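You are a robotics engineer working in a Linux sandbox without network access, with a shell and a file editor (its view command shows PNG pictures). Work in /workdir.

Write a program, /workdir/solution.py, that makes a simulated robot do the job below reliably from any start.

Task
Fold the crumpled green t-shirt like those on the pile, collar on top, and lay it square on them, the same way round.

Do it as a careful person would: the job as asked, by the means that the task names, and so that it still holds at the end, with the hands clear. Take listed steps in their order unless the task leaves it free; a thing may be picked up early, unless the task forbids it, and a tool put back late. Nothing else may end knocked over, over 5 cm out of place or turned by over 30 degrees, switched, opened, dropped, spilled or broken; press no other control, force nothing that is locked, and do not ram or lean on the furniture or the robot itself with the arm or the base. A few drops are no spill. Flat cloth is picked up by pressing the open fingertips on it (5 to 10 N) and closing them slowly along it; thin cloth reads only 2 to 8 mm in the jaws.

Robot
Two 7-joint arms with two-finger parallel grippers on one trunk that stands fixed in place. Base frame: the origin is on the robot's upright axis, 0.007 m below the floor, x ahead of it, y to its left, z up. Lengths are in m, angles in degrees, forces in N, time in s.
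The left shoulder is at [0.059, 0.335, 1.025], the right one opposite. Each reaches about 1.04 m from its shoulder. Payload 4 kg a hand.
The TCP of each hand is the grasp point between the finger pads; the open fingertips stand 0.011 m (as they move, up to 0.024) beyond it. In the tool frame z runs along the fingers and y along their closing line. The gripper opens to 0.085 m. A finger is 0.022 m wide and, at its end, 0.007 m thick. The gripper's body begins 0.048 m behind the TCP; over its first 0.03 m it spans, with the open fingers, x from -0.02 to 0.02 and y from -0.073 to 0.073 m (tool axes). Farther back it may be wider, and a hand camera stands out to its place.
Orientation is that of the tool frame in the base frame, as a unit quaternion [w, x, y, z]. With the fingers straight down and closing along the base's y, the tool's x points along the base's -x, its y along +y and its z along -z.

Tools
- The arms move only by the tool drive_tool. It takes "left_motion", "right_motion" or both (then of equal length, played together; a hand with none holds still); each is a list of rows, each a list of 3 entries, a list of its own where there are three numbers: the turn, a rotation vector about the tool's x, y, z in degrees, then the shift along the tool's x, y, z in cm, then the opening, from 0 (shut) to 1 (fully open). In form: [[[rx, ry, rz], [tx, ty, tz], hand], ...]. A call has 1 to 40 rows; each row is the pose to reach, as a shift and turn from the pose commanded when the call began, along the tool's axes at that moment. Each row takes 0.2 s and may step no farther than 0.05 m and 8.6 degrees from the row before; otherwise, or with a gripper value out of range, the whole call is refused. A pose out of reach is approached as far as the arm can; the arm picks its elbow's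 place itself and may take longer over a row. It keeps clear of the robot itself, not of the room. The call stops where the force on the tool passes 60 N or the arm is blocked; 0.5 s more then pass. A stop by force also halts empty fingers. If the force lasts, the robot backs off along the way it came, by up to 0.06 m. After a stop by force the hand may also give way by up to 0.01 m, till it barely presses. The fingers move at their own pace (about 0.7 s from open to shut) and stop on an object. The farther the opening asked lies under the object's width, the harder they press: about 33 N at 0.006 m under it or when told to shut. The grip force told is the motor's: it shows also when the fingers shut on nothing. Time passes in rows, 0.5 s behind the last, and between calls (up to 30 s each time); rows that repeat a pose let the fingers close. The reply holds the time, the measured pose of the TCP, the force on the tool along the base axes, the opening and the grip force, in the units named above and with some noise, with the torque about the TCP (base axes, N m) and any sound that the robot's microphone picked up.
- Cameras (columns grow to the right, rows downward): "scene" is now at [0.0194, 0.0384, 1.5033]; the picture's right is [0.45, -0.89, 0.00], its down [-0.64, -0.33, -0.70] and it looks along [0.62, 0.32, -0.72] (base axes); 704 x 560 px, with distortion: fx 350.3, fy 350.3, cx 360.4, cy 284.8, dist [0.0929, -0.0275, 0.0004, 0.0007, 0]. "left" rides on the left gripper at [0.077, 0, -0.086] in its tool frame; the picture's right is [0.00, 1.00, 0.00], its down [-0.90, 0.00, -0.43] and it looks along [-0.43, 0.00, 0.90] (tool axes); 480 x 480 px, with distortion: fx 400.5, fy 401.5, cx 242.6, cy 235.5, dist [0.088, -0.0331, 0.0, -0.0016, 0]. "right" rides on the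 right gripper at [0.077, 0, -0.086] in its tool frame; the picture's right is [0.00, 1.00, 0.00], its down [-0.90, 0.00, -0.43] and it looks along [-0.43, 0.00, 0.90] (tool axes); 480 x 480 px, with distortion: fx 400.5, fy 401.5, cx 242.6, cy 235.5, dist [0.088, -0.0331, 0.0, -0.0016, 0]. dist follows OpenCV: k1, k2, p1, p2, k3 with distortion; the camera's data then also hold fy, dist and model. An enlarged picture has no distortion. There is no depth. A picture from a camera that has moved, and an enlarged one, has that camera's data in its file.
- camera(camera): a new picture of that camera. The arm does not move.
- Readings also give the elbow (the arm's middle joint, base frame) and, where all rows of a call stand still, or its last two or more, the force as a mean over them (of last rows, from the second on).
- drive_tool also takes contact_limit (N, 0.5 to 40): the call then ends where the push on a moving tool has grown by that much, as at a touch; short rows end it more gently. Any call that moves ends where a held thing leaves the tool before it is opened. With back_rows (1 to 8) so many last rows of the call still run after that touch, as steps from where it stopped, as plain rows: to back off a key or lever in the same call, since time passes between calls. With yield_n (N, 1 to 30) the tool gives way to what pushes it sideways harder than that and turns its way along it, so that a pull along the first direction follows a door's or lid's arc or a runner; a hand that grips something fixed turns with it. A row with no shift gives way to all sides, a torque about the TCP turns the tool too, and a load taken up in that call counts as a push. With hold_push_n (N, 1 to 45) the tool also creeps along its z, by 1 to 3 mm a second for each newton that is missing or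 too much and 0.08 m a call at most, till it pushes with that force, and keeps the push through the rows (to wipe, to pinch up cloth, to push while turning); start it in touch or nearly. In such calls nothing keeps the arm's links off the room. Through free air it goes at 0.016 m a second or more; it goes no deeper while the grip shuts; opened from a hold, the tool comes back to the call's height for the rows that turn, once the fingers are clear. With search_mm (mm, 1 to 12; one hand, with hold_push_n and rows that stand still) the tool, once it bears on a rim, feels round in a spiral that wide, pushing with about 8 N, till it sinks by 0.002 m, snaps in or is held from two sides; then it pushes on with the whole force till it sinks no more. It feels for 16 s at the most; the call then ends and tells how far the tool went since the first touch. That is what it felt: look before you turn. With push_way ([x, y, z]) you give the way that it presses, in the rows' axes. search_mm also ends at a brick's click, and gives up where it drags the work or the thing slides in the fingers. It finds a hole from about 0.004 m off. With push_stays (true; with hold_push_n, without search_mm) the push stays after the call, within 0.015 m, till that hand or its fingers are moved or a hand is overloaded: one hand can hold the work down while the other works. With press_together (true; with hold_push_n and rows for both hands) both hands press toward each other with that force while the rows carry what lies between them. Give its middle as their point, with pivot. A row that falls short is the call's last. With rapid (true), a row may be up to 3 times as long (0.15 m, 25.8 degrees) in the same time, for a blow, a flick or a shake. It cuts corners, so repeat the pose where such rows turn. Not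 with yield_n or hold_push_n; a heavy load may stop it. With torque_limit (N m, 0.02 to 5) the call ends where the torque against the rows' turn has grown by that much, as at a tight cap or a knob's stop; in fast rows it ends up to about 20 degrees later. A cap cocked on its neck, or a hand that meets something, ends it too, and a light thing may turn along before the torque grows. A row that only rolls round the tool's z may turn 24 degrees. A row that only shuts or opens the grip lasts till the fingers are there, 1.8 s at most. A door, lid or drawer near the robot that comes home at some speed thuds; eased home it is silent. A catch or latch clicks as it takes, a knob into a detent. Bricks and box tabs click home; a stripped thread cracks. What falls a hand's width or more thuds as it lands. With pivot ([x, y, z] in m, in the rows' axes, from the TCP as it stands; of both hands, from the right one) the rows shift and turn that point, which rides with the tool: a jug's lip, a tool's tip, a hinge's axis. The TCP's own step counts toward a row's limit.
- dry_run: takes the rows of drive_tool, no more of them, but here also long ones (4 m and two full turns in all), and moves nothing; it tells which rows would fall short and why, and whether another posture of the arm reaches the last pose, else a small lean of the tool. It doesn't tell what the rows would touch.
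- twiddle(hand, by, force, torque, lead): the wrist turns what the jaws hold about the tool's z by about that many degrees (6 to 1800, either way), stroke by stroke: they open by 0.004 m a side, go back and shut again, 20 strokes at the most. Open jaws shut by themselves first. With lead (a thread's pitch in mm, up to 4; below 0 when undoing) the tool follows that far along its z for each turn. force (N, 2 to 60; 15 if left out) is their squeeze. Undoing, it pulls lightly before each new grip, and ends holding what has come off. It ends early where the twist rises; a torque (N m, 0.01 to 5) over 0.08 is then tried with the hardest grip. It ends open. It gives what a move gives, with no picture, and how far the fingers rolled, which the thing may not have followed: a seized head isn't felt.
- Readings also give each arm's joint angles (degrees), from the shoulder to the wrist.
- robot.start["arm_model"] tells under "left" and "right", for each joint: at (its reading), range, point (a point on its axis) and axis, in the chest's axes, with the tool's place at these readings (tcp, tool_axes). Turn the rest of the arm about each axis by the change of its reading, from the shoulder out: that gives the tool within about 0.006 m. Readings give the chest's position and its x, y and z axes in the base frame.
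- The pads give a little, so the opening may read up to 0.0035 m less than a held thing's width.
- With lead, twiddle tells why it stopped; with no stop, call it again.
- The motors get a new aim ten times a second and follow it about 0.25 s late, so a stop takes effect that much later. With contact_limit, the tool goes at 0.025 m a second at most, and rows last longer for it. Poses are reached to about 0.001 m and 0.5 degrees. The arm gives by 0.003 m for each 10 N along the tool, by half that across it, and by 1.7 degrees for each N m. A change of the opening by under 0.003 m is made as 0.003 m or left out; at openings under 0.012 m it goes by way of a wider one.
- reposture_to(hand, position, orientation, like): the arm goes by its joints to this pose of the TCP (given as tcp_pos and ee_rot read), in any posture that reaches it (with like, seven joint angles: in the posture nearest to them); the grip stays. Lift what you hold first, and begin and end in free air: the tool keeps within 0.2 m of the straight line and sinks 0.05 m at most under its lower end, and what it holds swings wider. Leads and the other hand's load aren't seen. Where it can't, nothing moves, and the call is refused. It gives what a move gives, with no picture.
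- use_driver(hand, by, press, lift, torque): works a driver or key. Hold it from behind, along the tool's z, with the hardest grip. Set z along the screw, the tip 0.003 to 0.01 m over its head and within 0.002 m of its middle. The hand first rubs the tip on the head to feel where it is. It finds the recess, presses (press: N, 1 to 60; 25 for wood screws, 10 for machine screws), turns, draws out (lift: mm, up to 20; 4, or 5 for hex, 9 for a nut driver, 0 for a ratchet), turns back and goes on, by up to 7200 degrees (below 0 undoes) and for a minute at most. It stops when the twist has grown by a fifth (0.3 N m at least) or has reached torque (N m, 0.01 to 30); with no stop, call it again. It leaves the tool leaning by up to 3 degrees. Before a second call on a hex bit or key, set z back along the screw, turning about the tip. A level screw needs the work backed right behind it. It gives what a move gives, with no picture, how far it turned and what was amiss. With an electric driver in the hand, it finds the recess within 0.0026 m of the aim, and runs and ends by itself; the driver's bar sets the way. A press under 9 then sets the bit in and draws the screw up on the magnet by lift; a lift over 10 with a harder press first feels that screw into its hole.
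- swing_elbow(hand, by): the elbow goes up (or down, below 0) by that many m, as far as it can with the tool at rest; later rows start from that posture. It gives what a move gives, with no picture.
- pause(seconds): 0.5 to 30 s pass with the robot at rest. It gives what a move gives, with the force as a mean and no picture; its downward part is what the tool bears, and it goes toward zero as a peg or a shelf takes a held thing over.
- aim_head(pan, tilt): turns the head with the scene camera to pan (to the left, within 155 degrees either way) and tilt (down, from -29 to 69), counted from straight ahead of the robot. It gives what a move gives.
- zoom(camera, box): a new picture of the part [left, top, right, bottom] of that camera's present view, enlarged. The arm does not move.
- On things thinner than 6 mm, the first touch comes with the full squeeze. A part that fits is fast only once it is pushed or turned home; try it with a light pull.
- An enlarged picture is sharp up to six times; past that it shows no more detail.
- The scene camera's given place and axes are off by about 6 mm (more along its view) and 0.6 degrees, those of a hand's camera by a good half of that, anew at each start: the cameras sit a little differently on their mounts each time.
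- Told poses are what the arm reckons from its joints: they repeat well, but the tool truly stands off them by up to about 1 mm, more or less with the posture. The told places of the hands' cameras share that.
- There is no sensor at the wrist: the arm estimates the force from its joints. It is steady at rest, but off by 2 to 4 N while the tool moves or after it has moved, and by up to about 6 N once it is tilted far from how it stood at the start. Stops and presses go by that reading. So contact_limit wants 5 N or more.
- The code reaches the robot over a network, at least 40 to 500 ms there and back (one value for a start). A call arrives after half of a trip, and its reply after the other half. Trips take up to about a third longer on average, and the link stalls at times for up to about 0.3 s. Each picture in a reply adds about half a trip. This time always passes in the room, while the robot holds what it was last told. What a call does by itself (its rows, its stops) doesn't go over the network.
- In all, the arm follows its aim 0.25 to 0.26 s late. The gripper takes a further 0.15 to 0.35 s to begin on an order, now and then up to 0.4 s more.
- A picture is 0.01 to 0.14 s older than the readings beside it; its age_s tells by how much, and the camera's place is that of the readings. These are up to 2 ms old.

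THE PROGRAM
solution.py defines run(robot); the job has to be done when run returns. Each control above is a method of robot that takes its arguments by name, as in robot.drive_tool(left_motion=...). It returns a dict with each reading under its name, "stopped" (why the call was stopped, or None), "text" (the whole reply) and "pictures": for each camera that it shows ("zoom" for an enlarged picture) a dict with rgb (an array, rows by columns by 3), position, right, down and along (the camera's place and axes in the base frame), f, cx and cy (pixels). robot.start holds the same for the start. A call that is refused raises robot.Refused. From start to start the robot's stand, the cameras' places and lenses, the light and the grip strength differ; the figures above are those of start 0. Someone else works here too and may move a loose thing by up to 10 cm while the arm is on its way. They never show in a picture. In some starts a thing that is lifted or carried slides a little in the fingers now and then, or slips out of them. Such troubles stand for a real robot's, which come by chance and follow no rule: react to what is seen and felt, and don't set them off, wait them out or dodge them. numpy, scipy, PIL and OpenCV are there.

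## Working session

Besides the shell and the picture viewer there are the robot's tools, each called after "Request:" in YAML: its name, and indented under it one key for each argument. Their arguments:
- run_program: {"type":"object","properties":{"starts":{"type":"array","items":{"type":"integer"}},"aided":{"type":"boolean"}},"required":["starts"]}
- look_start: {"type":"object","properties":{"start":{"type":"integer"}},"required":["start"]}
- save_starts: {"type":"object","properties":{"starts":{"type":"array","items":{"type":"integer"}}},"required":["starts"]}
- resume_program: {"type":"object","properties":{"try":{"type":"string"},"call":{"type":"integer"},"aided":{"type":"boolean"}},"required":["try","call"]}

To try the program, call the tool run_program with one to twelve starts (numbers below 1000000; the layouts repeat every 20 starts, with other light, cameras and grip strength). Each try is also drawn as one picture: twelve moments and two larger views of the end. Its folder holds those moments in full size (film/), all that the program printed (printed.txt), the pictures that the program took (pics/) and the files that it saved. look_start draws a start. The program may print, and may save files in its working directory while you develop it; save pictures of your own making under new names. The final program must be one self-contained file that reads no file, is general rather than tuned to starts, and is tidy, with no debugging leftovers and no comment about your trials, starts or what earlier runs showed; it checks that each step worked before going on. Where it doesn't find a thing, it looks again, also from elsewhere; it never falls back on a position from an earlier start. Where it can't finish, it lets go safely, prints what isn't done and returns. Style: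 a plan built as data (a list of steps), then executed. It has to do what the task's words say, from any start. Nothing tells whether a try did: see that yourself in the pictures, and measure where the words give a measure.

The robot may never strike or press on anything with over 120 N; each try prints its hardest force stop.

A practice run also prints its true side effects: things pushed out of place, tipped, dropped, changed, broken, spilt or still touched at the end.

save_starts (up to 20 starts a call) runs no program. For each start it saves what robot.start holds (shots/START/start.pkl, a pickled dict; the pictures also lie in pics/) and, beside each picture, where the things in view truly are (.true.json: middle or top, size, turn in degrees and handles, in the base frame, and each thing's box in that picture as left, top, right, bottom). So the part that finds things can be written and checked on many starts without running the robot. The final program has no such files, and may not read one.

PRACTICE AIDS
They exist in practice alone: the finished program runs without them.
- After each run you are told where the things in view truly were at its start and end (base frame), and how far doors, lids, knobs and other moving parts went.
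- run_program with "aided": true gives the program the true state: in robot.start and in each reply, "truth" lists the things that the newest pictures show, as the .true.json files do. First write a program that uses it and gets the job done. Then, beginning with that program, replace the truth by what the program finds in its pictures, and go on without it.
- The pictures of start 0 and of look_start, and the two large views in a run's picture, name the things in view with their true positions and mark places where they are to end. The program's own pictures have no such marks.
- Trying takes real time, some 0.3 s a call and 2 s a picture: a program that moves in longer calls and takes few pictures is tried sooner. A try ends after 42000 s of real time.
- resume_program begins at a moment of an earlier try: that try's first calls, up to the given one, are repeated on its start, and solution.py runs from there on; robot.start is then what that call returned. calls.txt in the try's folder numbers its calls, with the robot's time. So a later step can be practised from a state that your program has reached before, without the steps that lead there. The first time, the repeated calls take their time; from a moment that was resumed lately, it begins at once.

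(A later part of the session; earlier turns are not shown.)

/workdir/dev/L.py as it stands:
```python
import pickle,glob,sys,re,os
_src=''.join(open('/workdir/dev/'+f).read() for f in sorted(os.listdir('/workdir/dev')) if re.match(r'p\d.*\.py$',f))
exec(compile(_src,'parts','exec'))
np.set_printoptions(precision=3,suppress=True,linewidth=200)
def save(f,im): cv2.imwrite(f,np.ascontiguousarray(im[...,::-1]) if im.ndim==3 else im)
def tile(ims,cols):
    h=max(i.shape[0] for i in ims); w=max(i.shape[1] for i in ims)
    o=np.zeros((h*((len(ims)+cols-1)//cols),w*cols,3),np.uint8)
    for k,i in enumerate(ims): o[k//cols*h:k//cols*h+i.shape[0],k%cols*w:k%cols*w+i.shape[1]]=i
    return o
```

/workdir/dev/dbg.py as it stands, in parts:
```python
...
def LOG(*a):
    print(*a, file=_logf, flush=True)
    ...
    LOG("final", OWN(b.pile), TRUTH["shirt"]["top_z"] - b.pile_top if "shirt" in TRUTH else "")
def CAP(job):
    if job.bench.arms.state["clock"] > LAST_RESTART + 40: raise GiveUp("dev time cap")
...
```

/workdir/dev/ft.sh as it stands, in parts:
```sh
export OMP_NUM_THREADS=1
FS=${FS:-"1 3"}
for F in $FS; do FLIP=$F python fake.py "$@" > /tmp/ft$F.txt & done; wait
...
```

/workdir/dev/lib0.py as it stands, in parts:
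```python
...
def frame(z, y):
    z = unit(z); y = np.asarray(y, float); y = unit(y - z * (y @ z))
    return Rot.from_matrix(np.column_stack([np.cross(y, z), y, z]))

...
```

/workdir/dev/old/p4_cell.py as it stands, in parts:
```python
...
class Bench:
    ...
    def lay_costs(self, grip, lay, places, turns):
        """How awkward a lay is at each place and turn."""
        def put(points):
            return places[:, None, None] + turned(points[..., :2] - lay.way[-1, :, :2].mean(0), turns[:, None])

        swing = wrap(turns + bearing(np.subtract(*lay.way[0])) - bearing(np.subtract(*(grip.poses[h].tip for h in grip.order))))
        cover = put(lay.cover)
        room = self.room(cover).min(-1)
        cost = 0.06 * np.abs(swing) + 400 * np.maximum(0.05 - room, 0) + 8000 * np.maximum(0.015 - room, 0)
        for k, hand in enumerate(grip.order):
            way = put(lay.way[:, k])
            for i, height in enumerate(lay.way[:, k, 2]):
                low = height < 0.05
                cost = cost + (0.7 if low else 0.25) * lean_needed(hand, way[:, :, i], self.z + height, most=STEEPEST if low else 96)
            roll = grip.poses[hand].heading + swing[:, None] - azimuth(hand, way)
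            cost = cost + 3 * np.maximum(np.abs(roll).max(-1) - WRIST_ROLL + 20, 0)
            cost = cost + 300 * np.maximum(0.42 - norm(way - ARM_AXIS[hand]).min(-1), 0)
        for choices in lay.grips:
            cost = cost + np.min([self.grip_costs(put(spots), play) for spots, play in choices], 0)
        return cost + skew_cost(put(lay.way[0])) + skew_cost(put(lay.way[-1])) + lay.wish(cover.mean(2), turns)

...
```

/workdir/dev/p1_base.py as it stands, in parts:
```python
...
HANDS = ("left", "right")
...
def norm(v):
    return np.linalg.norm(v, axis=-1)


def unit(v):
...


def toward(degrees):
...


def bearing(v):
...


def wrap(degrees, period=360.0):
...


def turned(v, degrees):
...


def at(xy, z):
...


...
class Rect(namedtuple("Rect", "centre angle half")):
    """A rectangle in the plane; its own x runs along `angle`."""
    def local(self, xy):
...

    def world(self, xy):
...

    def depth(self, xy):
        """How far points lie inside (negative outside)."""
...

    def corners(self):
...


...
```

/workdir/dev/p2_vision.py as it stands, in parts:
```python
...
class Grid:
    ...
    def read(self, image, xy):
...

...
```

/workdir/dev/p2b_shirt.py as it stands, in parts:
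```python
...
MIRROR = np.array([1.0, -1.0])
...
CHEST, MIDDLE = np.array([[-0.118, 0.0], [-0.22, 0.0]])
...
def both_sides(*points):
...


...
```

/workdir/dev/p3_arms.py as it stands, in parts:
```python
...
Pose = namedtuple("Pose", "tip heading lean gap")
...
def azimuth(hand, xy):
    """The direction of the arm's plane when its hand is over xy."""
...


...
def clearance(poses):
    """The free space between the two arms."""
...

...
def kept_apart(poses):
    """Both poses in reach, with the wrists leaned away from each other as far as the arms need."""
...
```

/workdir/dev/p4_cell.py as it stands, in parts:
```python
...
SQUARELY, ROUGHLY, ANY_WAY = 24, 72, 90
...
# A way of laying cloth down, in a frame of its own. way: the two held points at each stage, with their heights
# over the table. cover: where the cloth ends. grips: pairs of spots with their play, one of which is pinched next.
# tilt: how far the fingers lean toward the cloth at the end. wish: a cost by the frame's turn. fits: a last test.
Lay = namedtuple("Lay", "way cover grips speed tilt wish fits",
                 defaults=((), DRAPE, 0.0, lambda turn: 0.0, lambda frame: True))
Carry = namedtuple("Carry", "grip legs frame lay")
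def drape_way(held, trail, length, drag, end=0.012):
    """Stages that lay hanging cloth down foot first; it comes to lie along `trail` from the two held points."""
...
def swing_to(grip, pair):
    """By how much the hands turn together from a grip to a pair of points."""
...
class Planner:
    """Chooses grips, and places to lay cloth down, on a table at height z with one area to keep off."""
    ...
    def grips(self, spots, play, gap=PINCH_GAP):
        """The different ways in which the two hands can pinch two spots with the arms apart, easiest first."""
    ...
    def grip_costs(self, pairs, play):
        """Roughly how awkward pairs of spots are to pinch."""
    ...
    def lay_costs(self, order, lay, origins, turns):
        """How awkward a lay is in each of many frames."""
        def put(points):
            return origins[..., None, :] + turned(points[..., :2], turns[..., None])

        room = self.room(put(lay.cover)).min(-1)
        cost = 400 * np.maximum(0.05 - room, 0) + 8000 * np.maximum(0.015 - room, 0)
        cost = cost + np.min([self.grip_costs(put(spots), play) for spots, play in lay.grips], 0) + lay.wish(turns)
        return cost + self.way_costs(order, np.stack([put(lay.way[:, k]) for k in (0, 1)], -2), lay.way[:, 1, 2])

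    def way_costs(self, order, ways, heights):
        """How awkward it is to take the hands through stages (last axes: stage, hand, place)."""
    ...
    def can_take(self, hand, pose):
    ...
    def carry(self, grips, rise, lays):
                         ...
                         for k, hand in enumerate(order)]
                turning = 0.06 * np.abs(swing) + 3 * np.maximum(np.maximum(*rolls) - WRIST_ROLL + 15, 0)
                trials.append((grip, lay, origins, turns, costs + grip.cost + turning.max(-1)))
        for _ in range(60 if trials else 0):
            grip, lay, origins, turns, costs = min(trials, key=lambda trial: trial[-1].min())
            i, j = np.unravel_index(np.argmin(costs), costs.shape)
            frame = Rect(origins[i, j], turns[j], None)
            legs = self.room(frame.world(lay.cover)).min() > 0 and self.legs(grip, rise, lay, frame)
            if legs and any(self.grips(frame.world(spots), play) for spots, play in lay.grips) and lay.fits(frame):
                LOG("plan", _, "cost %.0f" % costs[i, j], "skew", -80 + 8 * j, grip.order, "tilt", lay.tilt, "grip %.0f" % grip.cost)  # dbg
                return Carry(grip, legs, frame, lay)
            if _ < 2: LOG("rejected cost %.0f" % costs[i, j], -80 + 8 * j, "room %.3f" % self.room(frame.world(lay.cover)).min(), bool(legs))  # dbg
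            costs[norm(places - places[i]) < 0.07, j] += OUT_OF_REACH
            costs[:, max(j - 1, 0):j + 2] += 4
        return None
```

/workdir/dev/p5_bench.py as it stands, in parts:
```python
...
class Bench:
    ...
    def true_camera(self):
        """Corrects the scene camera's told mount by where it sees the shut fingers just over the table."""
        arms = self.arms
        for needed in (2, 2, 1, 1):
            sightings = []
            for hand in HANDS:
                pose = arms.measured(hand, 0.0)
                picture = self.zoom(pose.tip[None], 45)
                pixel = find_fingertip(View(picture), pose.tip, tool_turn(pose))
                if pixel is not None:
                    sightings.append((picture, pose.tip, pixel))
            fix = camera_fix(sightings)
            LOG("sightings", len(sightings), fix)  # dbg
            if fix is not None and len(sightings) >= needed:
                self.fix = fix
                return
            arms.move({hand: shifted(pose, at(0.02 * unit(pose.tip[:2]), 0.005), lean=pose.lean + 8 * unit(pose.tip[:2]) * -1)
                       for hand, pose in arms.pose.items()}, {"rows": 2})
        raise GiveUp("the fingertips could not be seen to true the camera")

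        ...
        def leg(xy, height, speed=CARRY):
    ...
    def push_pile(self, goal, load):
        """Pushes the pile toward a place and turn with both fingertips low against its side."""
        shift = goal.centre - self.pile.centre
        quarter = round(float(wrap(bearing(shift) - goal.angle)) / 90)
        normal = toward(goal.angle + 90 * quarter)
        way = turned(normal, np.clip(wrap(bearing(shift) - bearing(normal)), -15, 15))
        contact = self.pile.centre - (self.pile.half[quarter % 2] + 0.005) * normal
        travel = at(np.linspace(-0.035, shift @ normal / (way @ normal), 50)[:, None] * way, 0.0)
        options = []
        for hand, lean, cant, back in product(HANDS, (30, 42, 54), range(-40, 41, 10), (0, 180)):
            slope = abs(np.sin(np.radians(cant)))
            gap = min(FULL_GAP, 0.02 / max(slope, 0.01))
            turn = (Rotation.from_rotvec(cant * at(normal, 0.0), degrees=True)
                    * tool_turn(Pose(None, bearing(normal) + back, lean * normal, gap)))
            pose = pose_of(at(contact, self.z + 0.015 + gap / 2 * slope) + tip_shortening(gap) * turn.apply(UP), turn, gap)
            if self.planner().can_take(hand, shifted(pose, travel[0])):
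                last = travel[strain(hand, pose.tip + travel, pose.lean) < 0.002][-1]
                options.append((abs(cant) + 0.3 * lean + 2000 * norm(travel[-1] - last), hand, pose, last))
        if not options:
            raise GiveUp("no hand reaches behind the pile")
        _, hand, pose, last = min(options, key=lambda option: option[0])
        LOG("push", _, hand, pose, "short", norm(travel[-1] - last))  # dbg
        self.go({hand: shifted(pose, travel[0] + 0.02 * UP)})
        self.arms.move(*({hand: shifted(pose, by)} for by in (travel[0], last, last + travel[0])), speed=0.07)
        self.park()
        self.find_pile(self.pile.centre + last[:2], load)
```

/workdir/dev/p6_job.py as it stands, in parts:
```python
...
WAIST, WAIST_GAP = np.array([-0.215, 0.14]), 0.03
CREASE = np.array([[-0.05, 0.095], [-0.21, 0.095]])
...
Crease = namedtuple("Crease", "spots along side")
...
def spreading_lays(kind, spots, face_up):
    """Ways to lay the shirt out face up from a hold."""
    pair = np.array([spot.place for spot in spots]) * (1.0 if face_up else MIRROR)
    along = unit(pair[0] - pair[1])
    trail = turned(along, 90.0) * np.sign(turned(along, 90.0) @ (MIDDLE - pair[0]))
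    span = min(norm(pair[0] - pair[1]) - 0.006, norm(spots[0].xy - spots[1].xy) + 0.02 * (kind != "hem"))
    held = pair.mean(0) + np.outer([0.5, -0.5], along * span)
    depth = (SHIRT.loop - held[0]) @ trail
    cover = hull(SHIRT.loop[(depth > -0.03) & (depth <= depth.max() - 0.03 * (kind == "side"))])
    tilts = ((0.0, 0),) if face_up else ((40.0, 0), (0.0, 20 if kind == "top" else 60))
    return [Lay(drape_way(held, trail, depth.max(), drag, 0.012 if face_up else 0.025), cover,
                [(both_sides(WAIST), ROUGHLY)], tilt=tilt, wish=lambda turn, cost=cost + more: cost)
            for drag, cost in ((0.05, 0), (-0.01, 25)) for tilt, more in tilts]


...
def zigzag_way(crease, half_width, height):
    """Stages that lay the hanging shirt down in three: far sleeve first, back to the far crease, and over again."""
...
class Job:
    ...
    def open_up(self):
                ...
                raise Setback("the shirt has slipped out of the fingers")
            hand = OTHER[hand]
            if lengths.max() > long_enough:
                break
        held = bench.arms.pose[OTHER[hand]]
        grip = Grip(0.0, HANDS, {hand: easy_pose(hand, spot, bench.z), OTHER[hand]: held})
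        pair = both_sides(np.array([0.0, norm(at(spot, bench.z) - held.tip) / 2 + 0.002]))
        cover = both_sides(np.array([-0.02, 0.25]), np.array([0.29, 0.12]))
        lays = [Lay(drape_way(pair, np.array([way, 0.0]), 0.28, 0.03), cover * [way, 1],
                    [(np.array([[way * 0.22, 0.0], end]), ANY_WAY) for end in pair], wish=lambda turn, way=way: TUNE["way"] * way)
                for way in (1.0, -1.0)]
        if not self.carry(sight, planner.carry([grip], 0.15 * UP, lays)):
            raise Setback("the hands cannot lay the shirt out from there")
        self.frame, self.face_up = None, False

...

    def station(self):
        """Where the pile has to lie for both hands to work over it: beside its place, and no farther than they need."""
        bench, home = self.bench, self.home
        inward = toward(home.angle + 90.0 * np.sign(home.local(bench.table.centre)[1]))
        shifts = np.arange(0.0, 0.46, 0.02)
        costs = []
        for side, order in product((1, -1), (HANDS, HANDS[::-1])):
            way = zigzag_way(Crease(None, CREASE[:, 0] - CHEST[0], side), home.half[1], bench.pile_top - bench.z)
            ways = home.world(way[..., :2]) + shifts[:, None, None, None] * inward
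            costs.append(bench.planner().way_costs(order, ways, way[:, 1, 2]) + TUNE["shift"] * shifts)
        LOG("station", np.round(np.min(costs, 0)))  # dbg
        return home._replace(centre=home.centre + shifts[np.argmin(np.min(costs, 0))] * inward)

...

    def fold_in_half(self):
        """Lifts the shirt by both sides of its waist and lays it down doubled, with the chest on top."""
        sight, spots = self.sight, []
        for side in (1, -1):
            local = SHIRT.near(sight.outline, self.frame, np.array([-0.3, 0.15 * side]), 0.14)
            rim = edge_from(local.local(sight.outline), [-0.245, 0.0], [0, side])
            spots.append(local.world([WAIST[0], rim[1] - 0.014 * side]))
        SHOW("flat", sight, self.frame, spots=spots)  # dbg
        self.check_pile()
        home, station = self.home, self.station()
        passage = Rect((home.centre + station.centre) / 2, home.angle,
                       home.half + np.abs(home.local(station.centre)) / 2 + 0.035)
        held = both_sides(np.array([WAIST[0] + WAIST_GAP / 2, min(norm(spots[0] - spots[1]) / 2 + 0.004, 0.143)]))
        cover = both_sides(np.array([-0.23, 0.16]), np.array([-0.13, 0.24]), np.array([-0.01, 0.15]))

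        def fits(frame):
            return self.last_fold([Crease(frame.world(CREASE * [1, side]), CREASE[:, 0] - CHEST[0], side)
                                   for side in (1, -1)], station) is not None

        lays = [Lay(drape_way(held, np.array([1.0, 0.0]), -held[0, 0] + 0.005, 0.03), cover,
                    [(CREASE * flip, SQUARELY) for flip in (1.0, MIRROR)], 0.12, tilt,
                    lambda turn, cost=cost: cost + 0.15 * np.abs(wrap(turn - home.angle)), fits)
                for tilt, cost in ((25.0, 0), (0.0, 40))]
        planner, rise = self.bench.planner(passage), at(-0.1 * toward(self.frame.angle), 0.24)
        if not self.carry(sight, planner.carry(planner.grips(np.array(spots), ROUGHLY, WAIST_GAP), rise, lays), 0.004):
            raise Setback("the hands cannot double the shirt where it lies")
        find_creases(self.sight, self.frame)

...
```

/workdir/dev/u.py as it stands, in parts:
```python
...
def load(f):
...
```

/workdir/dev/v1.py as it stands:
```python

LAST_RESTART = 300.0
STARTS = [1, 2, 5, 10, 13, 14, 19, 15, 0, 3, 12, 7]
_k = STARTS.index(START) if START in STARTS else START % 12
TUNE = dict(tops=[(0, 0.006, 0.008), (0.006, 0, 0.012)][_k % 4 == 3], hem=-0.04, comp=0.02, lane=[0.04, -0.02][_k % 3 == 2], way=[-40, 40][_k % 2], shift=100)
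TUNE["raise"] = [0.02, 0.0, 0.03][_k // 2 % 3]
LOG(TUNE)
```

```bash
cd /workdir/dev; for d in fake1_start1 fake3_start1 fake1_start0; do grep -v "^#\|^      " /tmp/$d/log.txt | grep "station\|last fold\|   at\|rejected\|^hold\|push" | cut -c1-330; echo; done
```

```text
   at 2 L [-0.077  0.417] [0.17  0.322] [-0.149  0.309] R [-0.059 -0.035] [ 0.189 -0.135] [-0.131 -0.149]
holds [('top', 0.007, array([0.004, 0.002]), array([ 0.19, -0.19])), ('hem', 0.233, array([0.186, 0.002]), array([ 0.15, -0.15])), ('side', 0.214, array([0.002, 0.186]), array([0.23, 0.15])), ('side', 0.03, array([0.003, 0.002]), array([-0.23, -0.15]))]
hold top
   at -178 L [-0.117  0.293] [0.26  0.534] [-0.123  0.518] R [ 0.12  -0.001] [0.276 0.157] [-0.107  0.142]
station [1156. 1045. 1041. 1036. 1035. 1031. 1022.  730.  416.  414.  414.  415.  416.  204.  182.  179.  178.  178.  178.  180.  182.  183.  184.]
rejected cost 96 -40 room 0.033 True
rejected cost 98 40 room 0.034 True
last fold cost 253 grip 82 swing 123 tilt 25 side -1 ('right', 'left') leans [-16.  -7.   0.   0.] [  2.   0.  18. -24.] [  0.  25.  34. -23.]
   at -122 L [0.003 0.475] [-0.19   0.271] [-0.062  0.48 ] R [0.015 0.195] [0.053 0.121] [0.182 0.33 ]
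station [1156. 1045. 1041. 1036. 1035. 1031. 1022.  730.  416.  414.  414.  415.  416.  204.  182.  179.  178.  178.  178.  180.  182.  183.  184.]
last fold cost 255 grip 82 swing 123 tilt 25 side -1 ('right', 'left') leans [-25. -11.   0.   0.] [  2.   0.  18. -25.] [ -0.  25.  34. -23.]
   at 2 L [-0.009  0.454] [-0.116 -0.088] [-0.116 -0.107] R [-0.091  0.321] [ 0.042 -0.084] [ 0.043 -0.103]
STEP push the pile back to its place 126.69999999999996
push 9.0 right Pose(tip=array([ 0.667, -0.271,  0.741]), heading=-90.86505117707799, lean=array([ -0.453, -29.997]), gap=0.085) short 0.0

   at -6 L [-0.077  0.417] [-0.186  0.564] [0.132 0.533] R [-0.059 -0.035] [-0.231  0.109] [0.088 0.077]
holds [('top', 0.007, array([0.002, 0.005]), array([ 0.19, -0.19])), ('hem', 0.236, array([0.003, 0.188]), array([ 0.15, -0.15])), ('side', 0.032, array([0.004, 0.003]), array([0.23, 0.15])), ('side', 0.216, array([0.003, 0.188]), array([-0.23, -0.15]))]
hold top
   at 2 L [0.099 0.518] [-0.256  0.478] [0.127 0.493] R [-0.153  0.238] [-0.24   0.101] [0.143 0.117]
station [1156. 1045. 1041. 1036. 1035. 1031. 1022.  730.  416.  414.  414.  415.  416.  204.  182.  179.  178.  178.  178.  180.  182.  183.  184.]
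last fold cost 197 grip 35 swing 39 tilt 25 side -1 ('right', 'left') leans [ 0.  0. 27. -0.] [  2.   0.  18. -24.] [  0.  25.  34. -23.]
   at -38 L [0.006 0.44 ] [0.216 0.369] [0.022 0.518] R [0.017 0.16 ] [0.042 0.142] [-0.152  0.292]
station [1156. 1045. 1041. 1036. 1035. 1031. 1022.  730.  416.  414.  414.  415.  416.  204.  182.  179.  178.  178.  178.  180.  182.  183.  184.]
last fold cost 197 grip 35 swing 39 tilt 25 side -1 ('right', 'left') leans [ 0.  0. 27. -0.] [  2.   0.  18. -24.] [ -0.  25.  34. -23.]
   at 2 L [-0.125  0.345] [-0.118 -0.089] [-0.118 -0.108] R [0.001 0.247] [ 0.043 -0.084] [ 0.044 -0.103]
STEP push the pile back to its place 123.49999999999996
push 9.0 right Pose(tip=array([ 0.667, -0.271,  0.741]), heading=-90.86505117707799, lean=array([ -0.453, -29.997]), gap=0.085) short 0.0

   at -24 L [0.009 0.313] [0.32  0.386] [0.027 0.514] R [-0.089 -0.128] [ 0.136 -0.033] [-0.157  0.096]
holds [('top', 0.008, array([0.005, 0.003]), array([ 0.19, -0.19])), ('hem', 0.237, array([0.188, 0.004]), array([ 0.15, -0.15])), ('side', 0.216, array([0.003, 0.188]), array([0.23, 0.15])), ('side', 0.032, array([0.003, 0.004]), array([-0.23, -0.15]))]
hold top
hold side
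rejected cost 238 -56 room 0.016 False
   at -46 L [0.131 0.093] [ 0.032 -0.297] [0.29  0.156] R [-0.166  0.106] [-0.228 -0.149] [0.03  0.304]
station [441. 433. 429. 209. 192. 187. 183. 170. 162. 158. 155. 150. 149. 146. 144. 138. 136. 137. 135. 136. 140. 145. 150.]
rejected cost 222 -80 room 0.015 False
rejected cost 237 -80 room 0.015 False
last fold cost 200 grip 82 swing 33 tilt 25 side -1 ('left', 'right') leans [ 9. -0. 25. 11.] [ 0.  0. 17.  1.] [14.  6. 37. 21.]
   at -32 L [0.154 0.166] [0.194 0.373] [-0.015  0.502] R [-0.049 -0.029] [0.043 0.13 ] [-0.165  0.258]
station [441. 433. 429. 209. 192. 187. 183. 170. 162. 158. 155. 150. 149. 146. 144. 138. 136. 137. 135. 136. 140. 145. 150.]
last fold cost 200 grip 82 swing 33 tilt 25 side -1 ('left', 'right') leans [ 9. -0. 25. 11.] [ 0.  0. 17.  1.] [14.  6. 37. 21.]
   at 2 L [-0.007  0.231] [ 0.042 -0.064] [ 0.043 -0.083] R [-0.143  0.315] [-0.119 -0.069] [-0.119 -0.088]
STEP push the pile back to its place 129.89999999999998
push 9.0 left Pose(tip=array([0.617, 0.339, 0.75 ]), heading=-40.83210110765633, lean=array([ 22.699, -19.615]), gap=0.085) short 0.0
```

```bash
cd /workdir/dev; cat > t13.py <<'E'
from L import *
import L, json
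L.TUNE=dict(comp=.02); L.TUNE['raise']=.02
for n in (1,0,7,14,15,19,108):
    t=json.load(open(f'/workdir/shots/{n}/pics/000_scene.true.json'))['things'][0]; z=t['neck'][2]-.003
    k=np.array(t['corners']); a=float(bearing(k[0]-k[2]))-65.8; T=Rect(np.array(t['centre'][:2]),a,None)
    P=Planner(None,z,None); print('start',n)
    for du,sh in ((0,.2),(0,.3),(-.05,.3),(-.05,.38),(-.05,.46)):
        pile=Rect(T.world([-.018+du,-.373+sh]),a,np.array([.111,.092])); out=[]
        for order in (HANDS,HANDS[::-1]):
            way=zigzag_way(Crease(None,CREASE[:,0]-CHEST[0],1),.092,.04); w=at(pile.world(way[...,:2]),z+way[...,2]); best=None
            for hd in product((0,-180,180),repeat=2):
                if any(abs(a+h-azimuth(o,pile.centre))>145 for h,o in zip(hd,order)): continue
                ls=[];c=0
                for st,tilt in ((2,0),(5,25)):
                    want=tilt*toward(a-90.)
                    ps=kept_apart({o:Pose(p,a+h,want,0.) for o,p,h in zip(order,w[st],hd)})
                    c+=sum(norm(p.lean-want) for p in ps.values())+500*(clearance(ps)<.013 or not all(P.can_take(h,p) for h,p in ps.items()))
                    ls.append(np.int32(np.round([turned(ps[o].lean,-a) for o in order])).ravel())
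                if best is None or c<best[0]: best=(round(c),hd,*ls)
            out.append(order[0][0]+' '+' '.join(map(str,best)))
        print('  ',du,sh,' | '.join(out))
E
python t13.py
```

```text
start 1
   0 0.2 l 1152 (-180, 0) [ 51 -67   0   0] [ 36 -73   4 -18] | r 621 (0, -180) [ 11  -4  42 -72] [  0 -25  15 -47]
   0 0.3 l 639 (0, 0) [ 54 -64   0   0] [ 23 -46  12  -4] | r 86 (0, -180) [  6  -2  33 -50] [  0 -25  11 -42]
   -0.05 0.3 l 630 (0, 0) [ 52 -66   0   0] [ 16 -40  12  -4] | r 74 (0, -180) [  0   0  27 -46] [  0 -25  16 -39]
   -0.05 0.38 l 121 (-180, 0) [ 36 -53   4   7] [  9 -33  24   3] | r 61 (0, -180) [  0   0  21 -33] [ -4 -18  12 -32]
   -0.05 0.46 l 106 (0, 0) [ 33 -34  16  14] [  4 -28  16   3] | r 57 (0, -180) [  0   0  20 -29] [  0 -25  16 -39]
start 0
   0 0.2 l 104 (0, 0) [ 21 -36  32  -5] [-16 -25  13 -27] | r 721 (0, 0) [ 64 -65  16 -24] [ 59 -49  24   3]
   0 0.3 l 90 (0, 0) [ 15 -22  40  -7] [  0 -25  23 -26] | r 206 (0, 0) [ 65 -64  11  -9] [ 58 -42  20  10]
   -0.05 0.3 l 70 (0, 0) [ 12 -19  24   9] [-16 -25   6 -25] | r 167 (0, 0) [ 42 -59  11  -9] [ 38 -34  20  10]
   -0.05 0.38 l 66 (0, 0) [  6 -10  30  -3] [-16 -25   8 -25] | r 166 (0, 0) [ 42 -54   8   0] [ 41 -30  24  17]
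   -0.05 0.46 l 57 (0, 0) [ 0  0 27 -1] [  0 -25  29 -23] | r 138 (0, -180) [ 43 -48   4   7] [ 34  24   2 -30]
start 7
   0 0.2 l 151 (0, 0) [ 39 -71  29 -15] [  6 -33  27 -28] | r 1227 (0, -180) [ 60 -30  59 -64] [ 58 -69   0 -25]
   0 0.3 l 103 (0, 0) [ 27 -42  24 -10] [  0 -25  27 -27] | r 730 (0, -180) [ 53 -18  58 -53] [ 66 -55  12  -4]
   -0.05 0.3 l 91 (0, 0) [ 22 -39  21   0] [-15 -26  10 -25] | r 190 (0, -180) [ 43 -15  35 -71] [ 41 -52   8 -11]
   -0.05 0.38 l 83 (0, 0) [ 17 -27  21  10] [-24 -25   3 -25] | r 178 (0, -180) [ 41  -5  35 -52] [ 43 -47  12  -4]
   -0.05 0.46 l 73 (0, 0) [ 12 -17  22  19] [-16 -25   6 -25] | r 166 (0, 0) [ 42  12  19 -34] [ 42 -36  20  10]
start 14
   0 0.2 l 117 (-180, 0) [ 33 -56   4   7] [  7 -40  24 -11] | r 86 (0, -180) [  6   0  25 -35] [  8 -23  24 -39]
   0 0.3 l 104 (0, 0) [ 29 -36  16  14] [  5 -28  16   3] | r 87 (0, 0) [  6   0  23 -31] [  3  10   4 -32]
   -0.05 0.3 l 92 (0, 0) [ 27 -25  12  21] [ -8 -39   8 -11] | r 64 (0, -180) [  0   0  19 -28] [  8 -22  20 -32]
   -0.05 0.38 l 82 (0, 0) [ 17 -24  12  21] [  0 -25  24 -11] | r 67 (0, 0) [  0   0  17 -26] [  0  11   0 -25]
   -0.05 0.46 l 67 (0, 0) [  4 -32   4   7] [  0 -25  20  -8] | r 79 (0, 0) [  3   1  16 -28] [ 10   9   4 -32]
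start 15
   0 0.2 l 641 (0, 0) [ 60 -61   3   0] [ 28 -51  12 -16] | r 142 (0, 0) [ 30  -1  32 -34] [ 28   4  19 -41]
   0 0.3 l 135 (0, 0) [ 45 -43  15   7] [ 23 -36  24  -5] | r 145 (0, 0) [ 31   2  32 -36] [ 28  25   4 -32]
   -0.05 0.3 l 121 (0, 0) [ 36 -38  16  14] [ 14 -32  21  -1] | r 122 (0, 0) [ 23   2  27 -33] [ 23   8   8 -39]
   -0.05 0.38 l 110 (0, 0) [ 30 -30  12  21] [ 11 -29  23  -3] | r 125 (0, 0) [ 24   4  26 -32] [ 24  20   4 -32]
   -0.05 0.46 l 102 (0, 0) [ 26 -24  13  21] [  9 -28  26  -3] | r 137 (0, 0) [ 26   8  24 -34] [ 29  27   4 -32]
start 19
   0 0.2 l 123 (0, 0) [ 41 -37  16  14] [ 12 -33  16   3] | r 582 (0, 0) [ 18   0  25 -31] [ 24 -19   0 -25]
   0 0.3 l 107 (0, 0) [ 29 -33  12  21] [  7 -29  20   0] | r 117 (0, 0) [ 19   2  26 -35] [ 20   8   8 -39]
   -0.05 0.3 l 88 (0, 0) [ 27 -22  12  21] [  0 -25  25 -11] | r 96 (0, 0) [ 11   1  21 -31] [  9  13   4 -32]
   -0.05 0.38 l 74 (0, 0) [ 14 -29   8  14] [  0 -25  17  -5] | r 102 (0, 0) [ 13   3  20 -31] [ 21   4   8 -39]
   -0.05 0.46 l 76 (0, 0) [  6 -31   4   7] [  0 -25  24   2] | r 105 (0, 0) [ 11  21  12 -21] [ 23  18   4 -32]
start 108
   0 0.2 l 626 (0, 0) [ 52 -67   0   0] [ 12 -37  12  -4] | r 565 (0, 0) [ 11  -3  25 -43] [  3 -25   0 -25]
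   0 0.3 l 112 (-180, 0) [ 32 -48   8  14] [  5 -29  16   3] | r 87 (0, -180) [  8  -1  22 -35] [  9 -23  24 -39]
   -0.05 0.3 l 100 (0, 0) [ 30 -37  20   7] [ -4 -32  24 -25] | r 67 (0, -180) [  0   0  23 -39] [  0 -25  16 -39]
   -0.05 0.38 l 88 (0, 0) [ 24 -26  12  21] [  0 -25  28 -18] | r 62 (0, -180) [  0   0  18 -29] [  6 -23  16 -39]
   -0.05 0.46 l 79 (0, 0) [ 11 -32   8  14] [  0 -25  28 -18] | r 74 (0, 0) [  0   0  16 -27] [ -4  17   0 -25]
```

```bash
cd /workdir/dev; python - <<'E'
s=open('p4_cell.py').read()
s=s.replace('''cover: where the cloth ends. grips: pairs of spots with their play, one of which is pinched next.
# tilt: how far the fingers lean toward the cloth at the end. wish: a cost by the frame's turn. fits: a last test.''','''cover: where the cloth ends. grips: lists of pairs of spots with their play; a pair of each list
# may have to be pinched next. tilt: how far the fingers lean toward the cloth at the end. wish: a cost by the
# frame's turn. fits: a last test of the frame.''')
s=s.replace('''        cost = cost + np.min([self.grip_costs(put(spots), play) for spots, play in lay.grips], 0) + lay.wish(turns)
        return cost + self''','''        for choices in lay.grips:
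            cost = cost + np.min([self.grip_costs(put(spots), play) for spots, play in choices], 0)
        return cost + lay.wish(turns) + self''')
s=s.replace('''            if legs and any(self.grips(frame.world(spots), play) for spots, play in lay.grips) and lay.fits(frame):
''','''            if legs and lay.fits(frame) and all(any(self.grips(frame.world(spots), play) for spots, play in choices)
                                                for choices in lay.grips):
''')
open('p4_cell.py','w').write(s)
s=open('p5_bench.py').read()
s=s.replace("(self.pile.half[quarter % 2] + 0.005) * normal","(self.pile.half[quarter % 2] + 0.005) / (way @ normal) * way")
s=s.replace("lean=pose.lean + 8 * unit(pose.tip[:2]) * -1","lean=pose.lean + 8 * unit(pose.tip[:2])")
open('p5_bench.py','w').write(s)
s=open('p6_job.py').read()
s=s.replace("[(both_sides(WAIST), ROUGHLY)], tilt","[[(both_sides(WAIST), ROUGHLY)]], tilt")
s=s.replace("[(np.array([[way * 0.22, 0.0], end]), ANY_WAY) for end in pair], wish","[[(sleeves * [way, side], ANY_WAY)] for side in (1, -1)], wish")
s=s.replace("        lays = [Lay(drape_way(pair, np","        sleeves = np.array([[0.04, 0.2], [0.27, -0.09]])\n        lays = [Lay(drape_way(pair, np")
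s=s.replace("[(CREASE * flip, SQUARELY) for flip in (1.0, MIRROR)], 0.12","[[(CREASE * [1, side], SQUARELY)]], 0.12")
a=s.index("    def station(self):"); b=s.index("    def fold_in_half")
s=s[:a]+'''    def open_side(self):
        """The side of the pile, in its own frame, on which the rest of the table lies."""
        return np.sign(self.home.local(self.bench.table.centre)[1])

    def station(self):
        """Where the pile has to lie for both hands to work over it: beside its place, and no farther than they need."""
        bench, home, side = self.bench, self.home, self.open_side()
        shifts = turned([[slant * far, side * far] for far in np.arange(0.0, 0.45, 0.02)
                         for slant in (-0.12, -0.06, 0.0, 0.06, 0.12)], home.angle)
        shifts = shifts[bench.table.depth(home.corners() + shifts[:, None]).min(1)
                        >= min(0.035, bench.table.depth(home.corners()).min())]
        way = zigzag_way(Crease(None, CREASE[:, 0] - CHEST[0], side), home.half[1], bench.pile_top - bench.z)
        costs = np.min([bench.planner().way_costs(order, home.world(way[..., :2]) + shifts[:, None, None], way[:, 1, 2])
                        for order in (HANDS, HANDS[::-1])], 0)
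        return home._replace(centre=home.centre + shifts[np.argmin(costs + TUNE["shift"] * norm(shifts))])

    def last_fold(self, creases, pile):
        """The carry that folds the doubled shirt in three onto a pile and twists it least; None if the arms can't."""
        planner, options = self.bench.planner(), []
        for crease in creases:
            lay = Lay(zigzag_way(crease, pile.half[1], self.bench.pile_top - self.bench.z), None, speed=0.07, tilt=25.0)
            inward = turned(unit(crease.spots[0] - crease.spots[1]), -90.0 * crease.side)
            tilt = turned([0.0, -lay.tilt * crease.side], pile.angle)
            for grip in planner.grips(crease.spots, SQUARELY):
                legs = planner.legs(grip, at(0.08 * inward, 0.37), lay, pile)
                if legs:
                    swing = swing_to(grip, pile.world(lay.way[0, :, :2]))
                    twist = sum(norm(legs[-1][hand].lean - tilt - turned(pose.lean, swing) / 2) + norm(legs[-3][hand].lean) / 2
                                for hand, pose in grip.poses.items())
                    options.append((twist + grip.cost / 2 + 0.1 * abs(swing), Carry(grip, legs, pile, lay)))
        best = min(options, key=lambda option: option[0], default=(0.0, None))[1]
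        if best: LASTFOLD(best, min(o[0] for o in options))  # dbg
        return best

'''+s[b:]
s=s.replace('''            return self.last_fold([Crease(frame.world(CREASE * [1, side]), CREASE[:, 0] - CHEST[0], side)
                                   for side in (1, -1)], station) is not None''','''            return self.last_fold([Crease(frame.world(CREASE * [1, side]), CREASE[:, 0] - CHEST[0], side)], station)''')
s=s.replace("home, station = self.home, self.station()","home, station, side = self.home, self.station(), self.open_side()")
open('p6_job.py','w').write(s)
s=open('dbg.py').read()
s=s.replace("def CAP(job):",'''def LASTFOLD(c, cost):
    grip, legs, pile, lay = c; sw = swing_to(grip, pile.world(lay.way[0, :, :2]))
    LOG("last fold cost %.0f grip %.0f swing %.0f tilt %d side %d" % (cost, grip.cost, sw, lay.tilt, np.sign(lay.way[-1, 0, 1])), grip.order, "askew", [round(wrap(legs[-1][h].heading - pile.angle)) for h in grip.order], "leans", *[np.round([turned(leg[h].lean, -a) for h in grip.order]).ravel() for leg, a in ((grip.poses, pile.angle - sw), (legs[-3], pile.angle), (legs[-1], pile.angle))])
def CAP(job):''')
open('dbg.py','w').write(s)
E
sed -i 's/shift=100/shift=150/' v1.py; sh b.sh v1.py; time sh ft.sh 1 2 0 3 7 16 14 15 19 27 108; grep -A20 Traceback /tmp/fake1_start1/log.txt
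```

```text
Trying again, since the hands cannot double the shirt where it lies. Trying again, since the hands cannot double the shirt where it lies. Trying again, since the hands cannot double the shirt where it lies. Trying again, since the hands cannot double the shirt where it lies. Trying again, since the hands cannot double the shirt where it lies. Trying again, since the hands cannot double the shirt where it lies. Trying again, since the hands cannot double the shirt where it lies. Trying again, since the hands cannot double the shirt where it lies. Trying again, since the hands cannot double the shirt where it lies. Trying again, since the hands cannot double the shirt where it lies. Trying again, since the hands cannot double the shirt where it lies. Stopped, since the hands cannot double the shirt where it lies. Not done: fold its lower half under; slide the pile to w 1 clock 304 Trying again, since the hands cannot double the shirt where it lies. Trying again, since the hands cannot double the shirt where it lies. Trying again, since the hands cannot double the shirt where it lies. Trying again, since the hands cannot double the shirt where it lies. Trying again, since the hands cannot double the shirt where it lies. Trying again, since the hands cannot double the shirt where it lies. Trying again, since the hands cannot double the shirt where it lies. Trying again, since the hands cannot double the shirt where it lies. Trying again, since the hands cannot double the shirt where it lies. Trying again, since the hands cannot double the shirt where it lies. Trying again, since the hands cannot double the shirt where it lies. Trying again, since the hands cannot double the shirt where it lies. Stopped, since the hands cannot double the shirt where it lies. Not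 done: fold its lower half under; slide the pile to w 2 clock 326 0 clock 143 Trying again, since the hands cannot double the shirt where it lies. Trying again, since the hands cannot double the shirt where it lies. Trying again, since the hands cannot double the shirt where it lies. Trying again, since the hands cannot double the shirt where it lies. Trying again, since the hands cannot double the shirt where it lies. Trying again, since the hands cannot double the shirt where it lies. Trying again, since the hands cannot double the shirt where it lies. Trying again, since the hands cannot double the shirt where it lies. Trying again, since the hands cannot double the shirt where it lies. Trying again, since the hands cannot double the shirt where it lies. Stopped, since the hands cannot double the shirt where it lies. Not done: fold its lower half under; slide the pile to w 3 clock 306 7 clock 141 16 clock 142 Trying again, since the hands cannot double the shirt where it lies. Trying again, since the hands cannot double the shirt where it lies. Trying again, since the hands cannot double the shirt where it lies. Trying again, since the hands cannot double the shirt where it lies. Trying again, since the hands cannot double the shirt where it lies. Trying again, since the hands cannot double the shirt where it lies. Trying again, since the hands cannot double the shirt where it lies. Trying again, since the hands cannot double the shirt where it lies. Trying again, since the hands cannot double the shirt where it lies. Trying again, since the hands cannot double the shirt where it lies. Trying again, since the hands cannot double the shirt where it lies. Trying again, since the hands cannot double the shirt where it lies. Stopped, since the hands cannot double the shirt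 where it lies. Not done: fold its lower half under; slide the pile to w 14 clock 324 Trying again, since the hands cannot double the shirt where it lies. Trying again, since the hands cannot double the shirt where it lies. Trying again, since the hands cannot double the shirt where it lies. Trying again, since the hands cannot double the shirt where it lies. Trying again, since the hands cannot double the shirt where it lies. Trying again, since the hands cannot double the shirt where it lies. Trying again, since the hands cannot double the shirt where it lies. Trying again, since the hands cannot double the shirt where it lies. Trying again, since the hands cannot double the shirt where it lies. Trying again, since the hands cannot double the shirt where it lies. Trying again, since the hands cannot double the shirt where it lies. Stopped, since the hands cannot double the shirt where it lies. Not done: fold its lower half under; slide the pile to w 15 clock 308 Trying again, since the hands cannot double the shirt where it lies. Trying again, since the hands cannot double the shirt where it lies. Trying again, since the hands cannot double the shirt where it lies. Trying again, since the hands cannot double the shirt where it lies. Trying again, since the hands cannot double the shirt where it lies. Trying again, since the hands cannot double the shirt where it lies. Trying again, since the hands cannot double the shirt where it lies. Trying again, since the hands cannot double the shirt where it lies. Trying again, since the hands cannot double the shirt where it lies. Trying again, since the hands cannot double the shirt where it lies. Trying again, since the hands cannot double the shirt where it lies. Stopped, since the hands cannot double the shirt where it lies.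 Not done: fold its lower half under; slide the pile to w 19 clock 306 Trying again, since the arms would be in each other's way. Trying again, since the arms would be in each other's way. Trying again, since the arms would be in each other's way. Trying again, since the arms would be in each other's way. Trying again, since the arms would be in each other's way. Trying again, since the arms would be in each other's way. Trying again, since the arms would be in each other's way. Trying again, since the arms would be in each other's way. Trying again, since the arms would be in each other's way. Trying again, since the arms would be in each other's way. Trying again, since the arms would be in each other's way. Trying again, since the arms would be in each other's way. Trying again, since the arms would be in each other's way. Trying again, since the arms would be in each other's way. Stopped, since the arms would be in each other's way. Not done: spread the shirt face up; fold its lower half under; sli 27 clock 199 108 clock 134 
1: #0 c28 sk0 g0 T0 t0 @2 | <top #0 c41 sk0 g12 T40 t1 @-178 | t6 SB <top #0 c27 sk0 g0 T0 t0 @-178 | t5 SB <top #0 c27 sk0 g0 T0 t0 @-178 | t5 SB <top #0 c27 sk0 g0 T0 t0 @-178 | t6 SB <top #0 c27 sk0 g0 T0 t0 @-178 | t5 SB <top #0 c27 sk0 g0 T0 t0 @-178 | t5 SB <top #0 c27 sk0 g0 T0 t0 @-178 | t5 SB 
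2: #0 c23 sk0 g0 T0 t0 @2 | <top #0 c37 sk0 g9 T40 t0 @-178 | t7 SB <top #0 c26 sk0 g0 T0 t0 @-178 | t6 SB <top #0 c26 sk0 g0 T0 t0 @-178 | t6 SB <top #0 c26 sk0 g0 T0 t0 @-178 | t6 SB <top #0 c26 sk0 g0 T0 t0 @-178 | t5 SB <top #0 c26 sk0 g0 T0 t0 @-178 | t6 SB <top #0 c26 sk0 g0 T0 t0 @-178 | t6 SB <
0: #0 c145 sk-64 g0 T0 t0 @-112 | <top #0 c120 sk-16 g12 T40 t0 @116 | #0 c161 sk-80 g38 T25 t0 @52 | @2 | LF c78 g39 sw-51 T25 s1 -0.114] push 9 left short 0.000 
3: #0 c155 sk-8 g0 T0 t0 @-59 | <top #0 c126 sk-16 g15 T40 t0 @-67 | t1 SB <top #0 c145 sk-16 g36 T0 t0 @-67 | t1 SB <top #0 c145 sk-16 g36 T0 t0 @-67 | t1 SB <top #0 c145 sk-16 g36 T0 t0 @-67 | t1 SB <top #0 c145 sk-16 g36 T0 t0 @-67 | t1 SB <top #0 c145 sk-16 g36 T0 t0 @-67 | t1 SB <top #0 c145 sk-16
7: #0 c152 sk8 g0 T0 t0 @-32 | <top #0 c137 sk-32 g12 T40 t0 @-72 | #0 c192 sk48 g17 T25 t0 @8 | @2 | LF c69 g34 sw-6 T25 s1 -0.054] push 46 left short 0.000 
16: #0 c167 sk8 g0 T0 t0 @-32 | <top #0 c134 sk-24 g12 T40 t0 @-64 | #2 c348 sk48 g27 T25 t0 @8 | @2 | LF c65 g37 sw-6 T25 s1 -0.054] push 13 left short 0.000 
14: #0 c27 sk0 g0 T0 t0 @-0 | <top #0 c47 sk0 g18 T40 t1 @180 | t5 SB <top #0 c27 sk0 g0 T0 t0 @180 | t5 SB <top #0 c27 sk0 g0 T0 t0 @180 | t5 SB <top #0 c27 sk0 g0 T0 t0 @180 | t6 SB <top #0 c27 sk0 g0 T0 t0 @180 | t6 SB <top #0 c27 sk0 g0 T0 t0 @180 | t6 SB <top #0 c27 sk0 g0 T0 t0 @180 | t5 SB <top #
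15: #0 c115 sk0 g0 T0 t0 @-4 | <top #0 c250 sk8 g39 T40 t0 @-176 | t2 SB <top #0 c209 sk8 g0 T0 t0 @-176 | t2 SB <top #0 c209 sk8 g0 T0 t0 @-176 | t2 SB <top #0 c209 sk8 g0 T0 t0 @-176 | t2 SB <top #0 c209 sk8 g0 T0 t0 @-176 | t2 SB <top #0 c209 sk8 g0 T0 t0 @-176 | t2 SB <top #0 c209 sk8 g0 T0 t0 @-176
19: #0 c57 sk8 g0 T0 t0 @4 | <top #0 c84 sk0 g30 T40 t1 @176 | t4 SB <top #0 c51 sk0 g0 T0 t0 @176 | t4 SB <top #0 c51 sk0 g0 T0 t0 @176 | t4 SB <top #0 c51 sk0 g0 T0 t0 @176 | t4 SB <top #0 c51 sk0 g0 T0 t0 @176 | t4 SB <top #0 c51 sk0 g0 T0 t0 @176 | t4 SB <top #0 c51 sk0 g0 T0 t0 @176 | t4 SB <top #0
27: SB SB SB SB SB SB SB SB SB SB SB SB SB SB SB 
108: #0 c20 sk8 g0 T0 t0 @2 | <top #0 c46 sk8 g18 T40 t1 @-178 | #0 c90 sk-40 g15 T25 t0 @134 | @2 | LF c127 g53 sw-132 T25 s1 -0.174] push 9 right short 0.000 
1 clock 133 2 clock 132 0 clock 139 Trying again, since the hands cannot double the shirt where it lies. Trying again, since the hands cannot double the shirt where it lies. Trying again, since the hands cannot double the shirt where it lies. Trying again, since the hands cannot double the shirt where it lies. Trying again, since the hands cannot double the shirt where it lies. Trying again, since the hands cannot double the shirt where it lies. Trying again, since the hands cannot double the shirt where it lies. Trying again, since the hands cannot double the shirt where it lies. Trying again, since the hands cannot double the shirt where it lies. Trying again, since the hands cannot double the shirt where it lies. Stopped, since the hands cannot double the shirt where it lies. Not done: fold its lower half under; slide the pile to w 3 clock 306 7 clock 141 16 clock 142 14 clock 125 Trying again, since the hands cannot double the shirt where it lies. Trying again,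 since the hands cannot double the shirt where it lies. Trying again, since the hands cannot double the shirt where it lies. Trying again, since the hands cannot double the shirt where it lies. Trying again, since the hands cannot double the shirt where it lies. Trying again, since the hands cannot double the shirt where it lies. Trying again, since the hands cannot double the shirt where it lies. Trying again, since the hands cannot double the shirt where it lies. Trying again, since the hands cannot double the shirt where it lies. Trying again, since the hands cannot double the shirt where it lies. Trying again, since the hands cannot double the shirt where it lies. Stopped, since the hands cannot double the shirt where it lies. Not done: fold its lower half under; slide the pile to w 15 clock 322 Trying again, since the hands cannot double the shirt where it lies. Trying again, since the hands cannot double the shirt where it lies. Trying again, since the hands cannot double the shirt where it lies. Trying again, since the hands cannot double the shirt where it lies. Trying again, since the hands cannot double the shirt where it lies. Trying again, since the hands cannot double the shirt where it lies. Trying again, since the hands cannot double the shirt where it lies. Trying again, since the hands cannot double the shirt where it lies. Trying again, since the hands cannot double the shirt where it lies. Trying again, since the hands cannot double the shirt where it lies. Trying again, since the hands cannot double the shirt where it lies. Stopped, since the hands cannot double the shirt where it lies. Not done: fold its lower half under; slide the pile to w 19 clock 319 Trying again, since the arms would be in each other's way. Trying again, since the arms would be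 in each other's way. Trying again, since the arms would be in each other's way. Trying again, since the arms would be in each other's way. Trying again, since the arms would be in each other's way. Trying again, since the arms would be in each other's way. Trying again, since the arms would be in each other's way. Trying again, since the arms would be in each other's way. Trying again, since the arms would be in each other's way. Trying again, since the arms would be in each other's way. Trying again, since the arms would be in each other's way. Trying again, since the arms would be in each other's way. Trying again, since the arms would be in each other's way. Trying again, since the arms would be in each other's way. Stopped, since the arms would be in each other's way. Not done: spread the shirt face up; fold its lower half under; sli 27 clock 199 108 clock 131 
1: #0 c4 sk0 g0 T0 t0 @2 | <top #0 c64 sk0 g3 T40 t0 @2 | #18 c114 sk-16 g15 T25 t3 @-14 | @2 | LF c91 g34 sw15 T25 s-1 -0.074] push 9 right short 0.000 
2: #0 c-3 sk0 g0 T0 t0 @2 | <top #0 c42 sk0 g3 T40 t0 @2 | #16 c107 sk-16 g15 T25 t2 @-14 | @2 | LF c95 g34 sw16 T25 s-1 -0.094] push 9 right short 0.000 
0: #0 c67 sk0 g0 T0 t0 @-48 | <top #0 c107 sk-24 g9 T40 t0 @-72 | #4 c349 sk48 g21 T25 t0 @0 | @2 | LF c74 g42 sw1 T25 s1 -0.114] push 9 left short 0.000 
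3: #0 c75 sk-8 g0 T0 t0 @-59 | <top #0 c126 sk-16 g15 T40 t0 @-67 | t1 SB <top #0 c145 sk-16 g36 T0 t0 @-67 | t1 SB <top #0 c145 sk-16 g36 T0 t0 @-67 | t1 SB <top #0 c145 sk-16 g36 T0 t0 @-67 | t1 SB <top #0 c145 sk-16 g36 T0 t0 @-67 | t1 SB <top #0 c145 sk-16 g36 T0 t0 @-67 | t1 SB <top #0 c145 sk-16 
7: #0 c72 sk8 g0 T0 t0 @-32 | <top #0 c137 sk-32 g12 T40 t0 @-72 | #0 c192 sk48 g17 T25 t0 @8 | @2 | LF c69 g34 sw-6 T25 s1 -0.054] push 46 left short 0.000 
16: #0 c87 sk8 g0 T0 t0 @-32 | <top #0 c134 sk-24 g12 T40 t0 @-64 | #2 c348 sk48 g27 T25 t0 @8 | @2 | LF c65 g37 sw-6 T25 s1 -0.054] push 13 left short 0.000 
14: #0 c6 sk0 g0 T0 t0 @-0 | <top #0 c64 sk0 g3 T40 t0 @-0 | #18 c118 sk-16 g15 T25 t2 @-16 | @2 | LF c98 g34 sw18 T25 s-1 -0.293] push 9 right short 0.000 
15: #0 c125 sk0 g0 T0 t0 @-4 | <top #0 c324 sk0 g21 T40 t0 @-4 | t1 SB <top #0 c397 sk0 g96 T0 t0 @-4 | t1 SB <top #0 c397 sk0 g96 T0 t0 @-4 | t1 SB <top #0 c397 sk0 g96 T0 t0 @-4 | t1 SB <top #0 c397 sk0 g96 T0 t0 @-4 | t1 SB <top #0 c397 sk0 g96 T0 t0 @-4 | t1 SB <top #0 c397 sk0 g96 T0 t0 @-4 | t1 SB
19: #0 c52 sk8 g0 T0 t0 @4 | <top #0 c162 sk8 g6 T40 t0 @4 | t9 SB <top #0 c200 sk8 g48 T0 t0 @4 | t9 SB <top #0 c200 sk8 g48 T0 t0 @4 | t8 SB <top #0 c200 sk8 g48 T0 t0 @4 | t8 SB <top #0 c200 sk8 g48 T0 t0 @4 | t7 SB <top #0 c200 sk8 g48 T0 t0 @4 | t7 SB <top #0 c200 sk8 g48 T0 t0 @4 | t7 SB <top #0 c
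27: SB SB SB SB SB SB SB SB SB SB SB SB SB SB SB 
108: #0 c-3 sk0 g0 T0 t0 @-6 | <top #0 c67 sk0 g0 T40 t1 @-6 | #0 c80 sk48 g21 T25 t1 @42 | @2 | LF c105 g52 sw-40 T25 s1 -0.174] push 9 right short 0.000 
real	7m3.404s
user	9m46.944s
sys	0m9.799s
```

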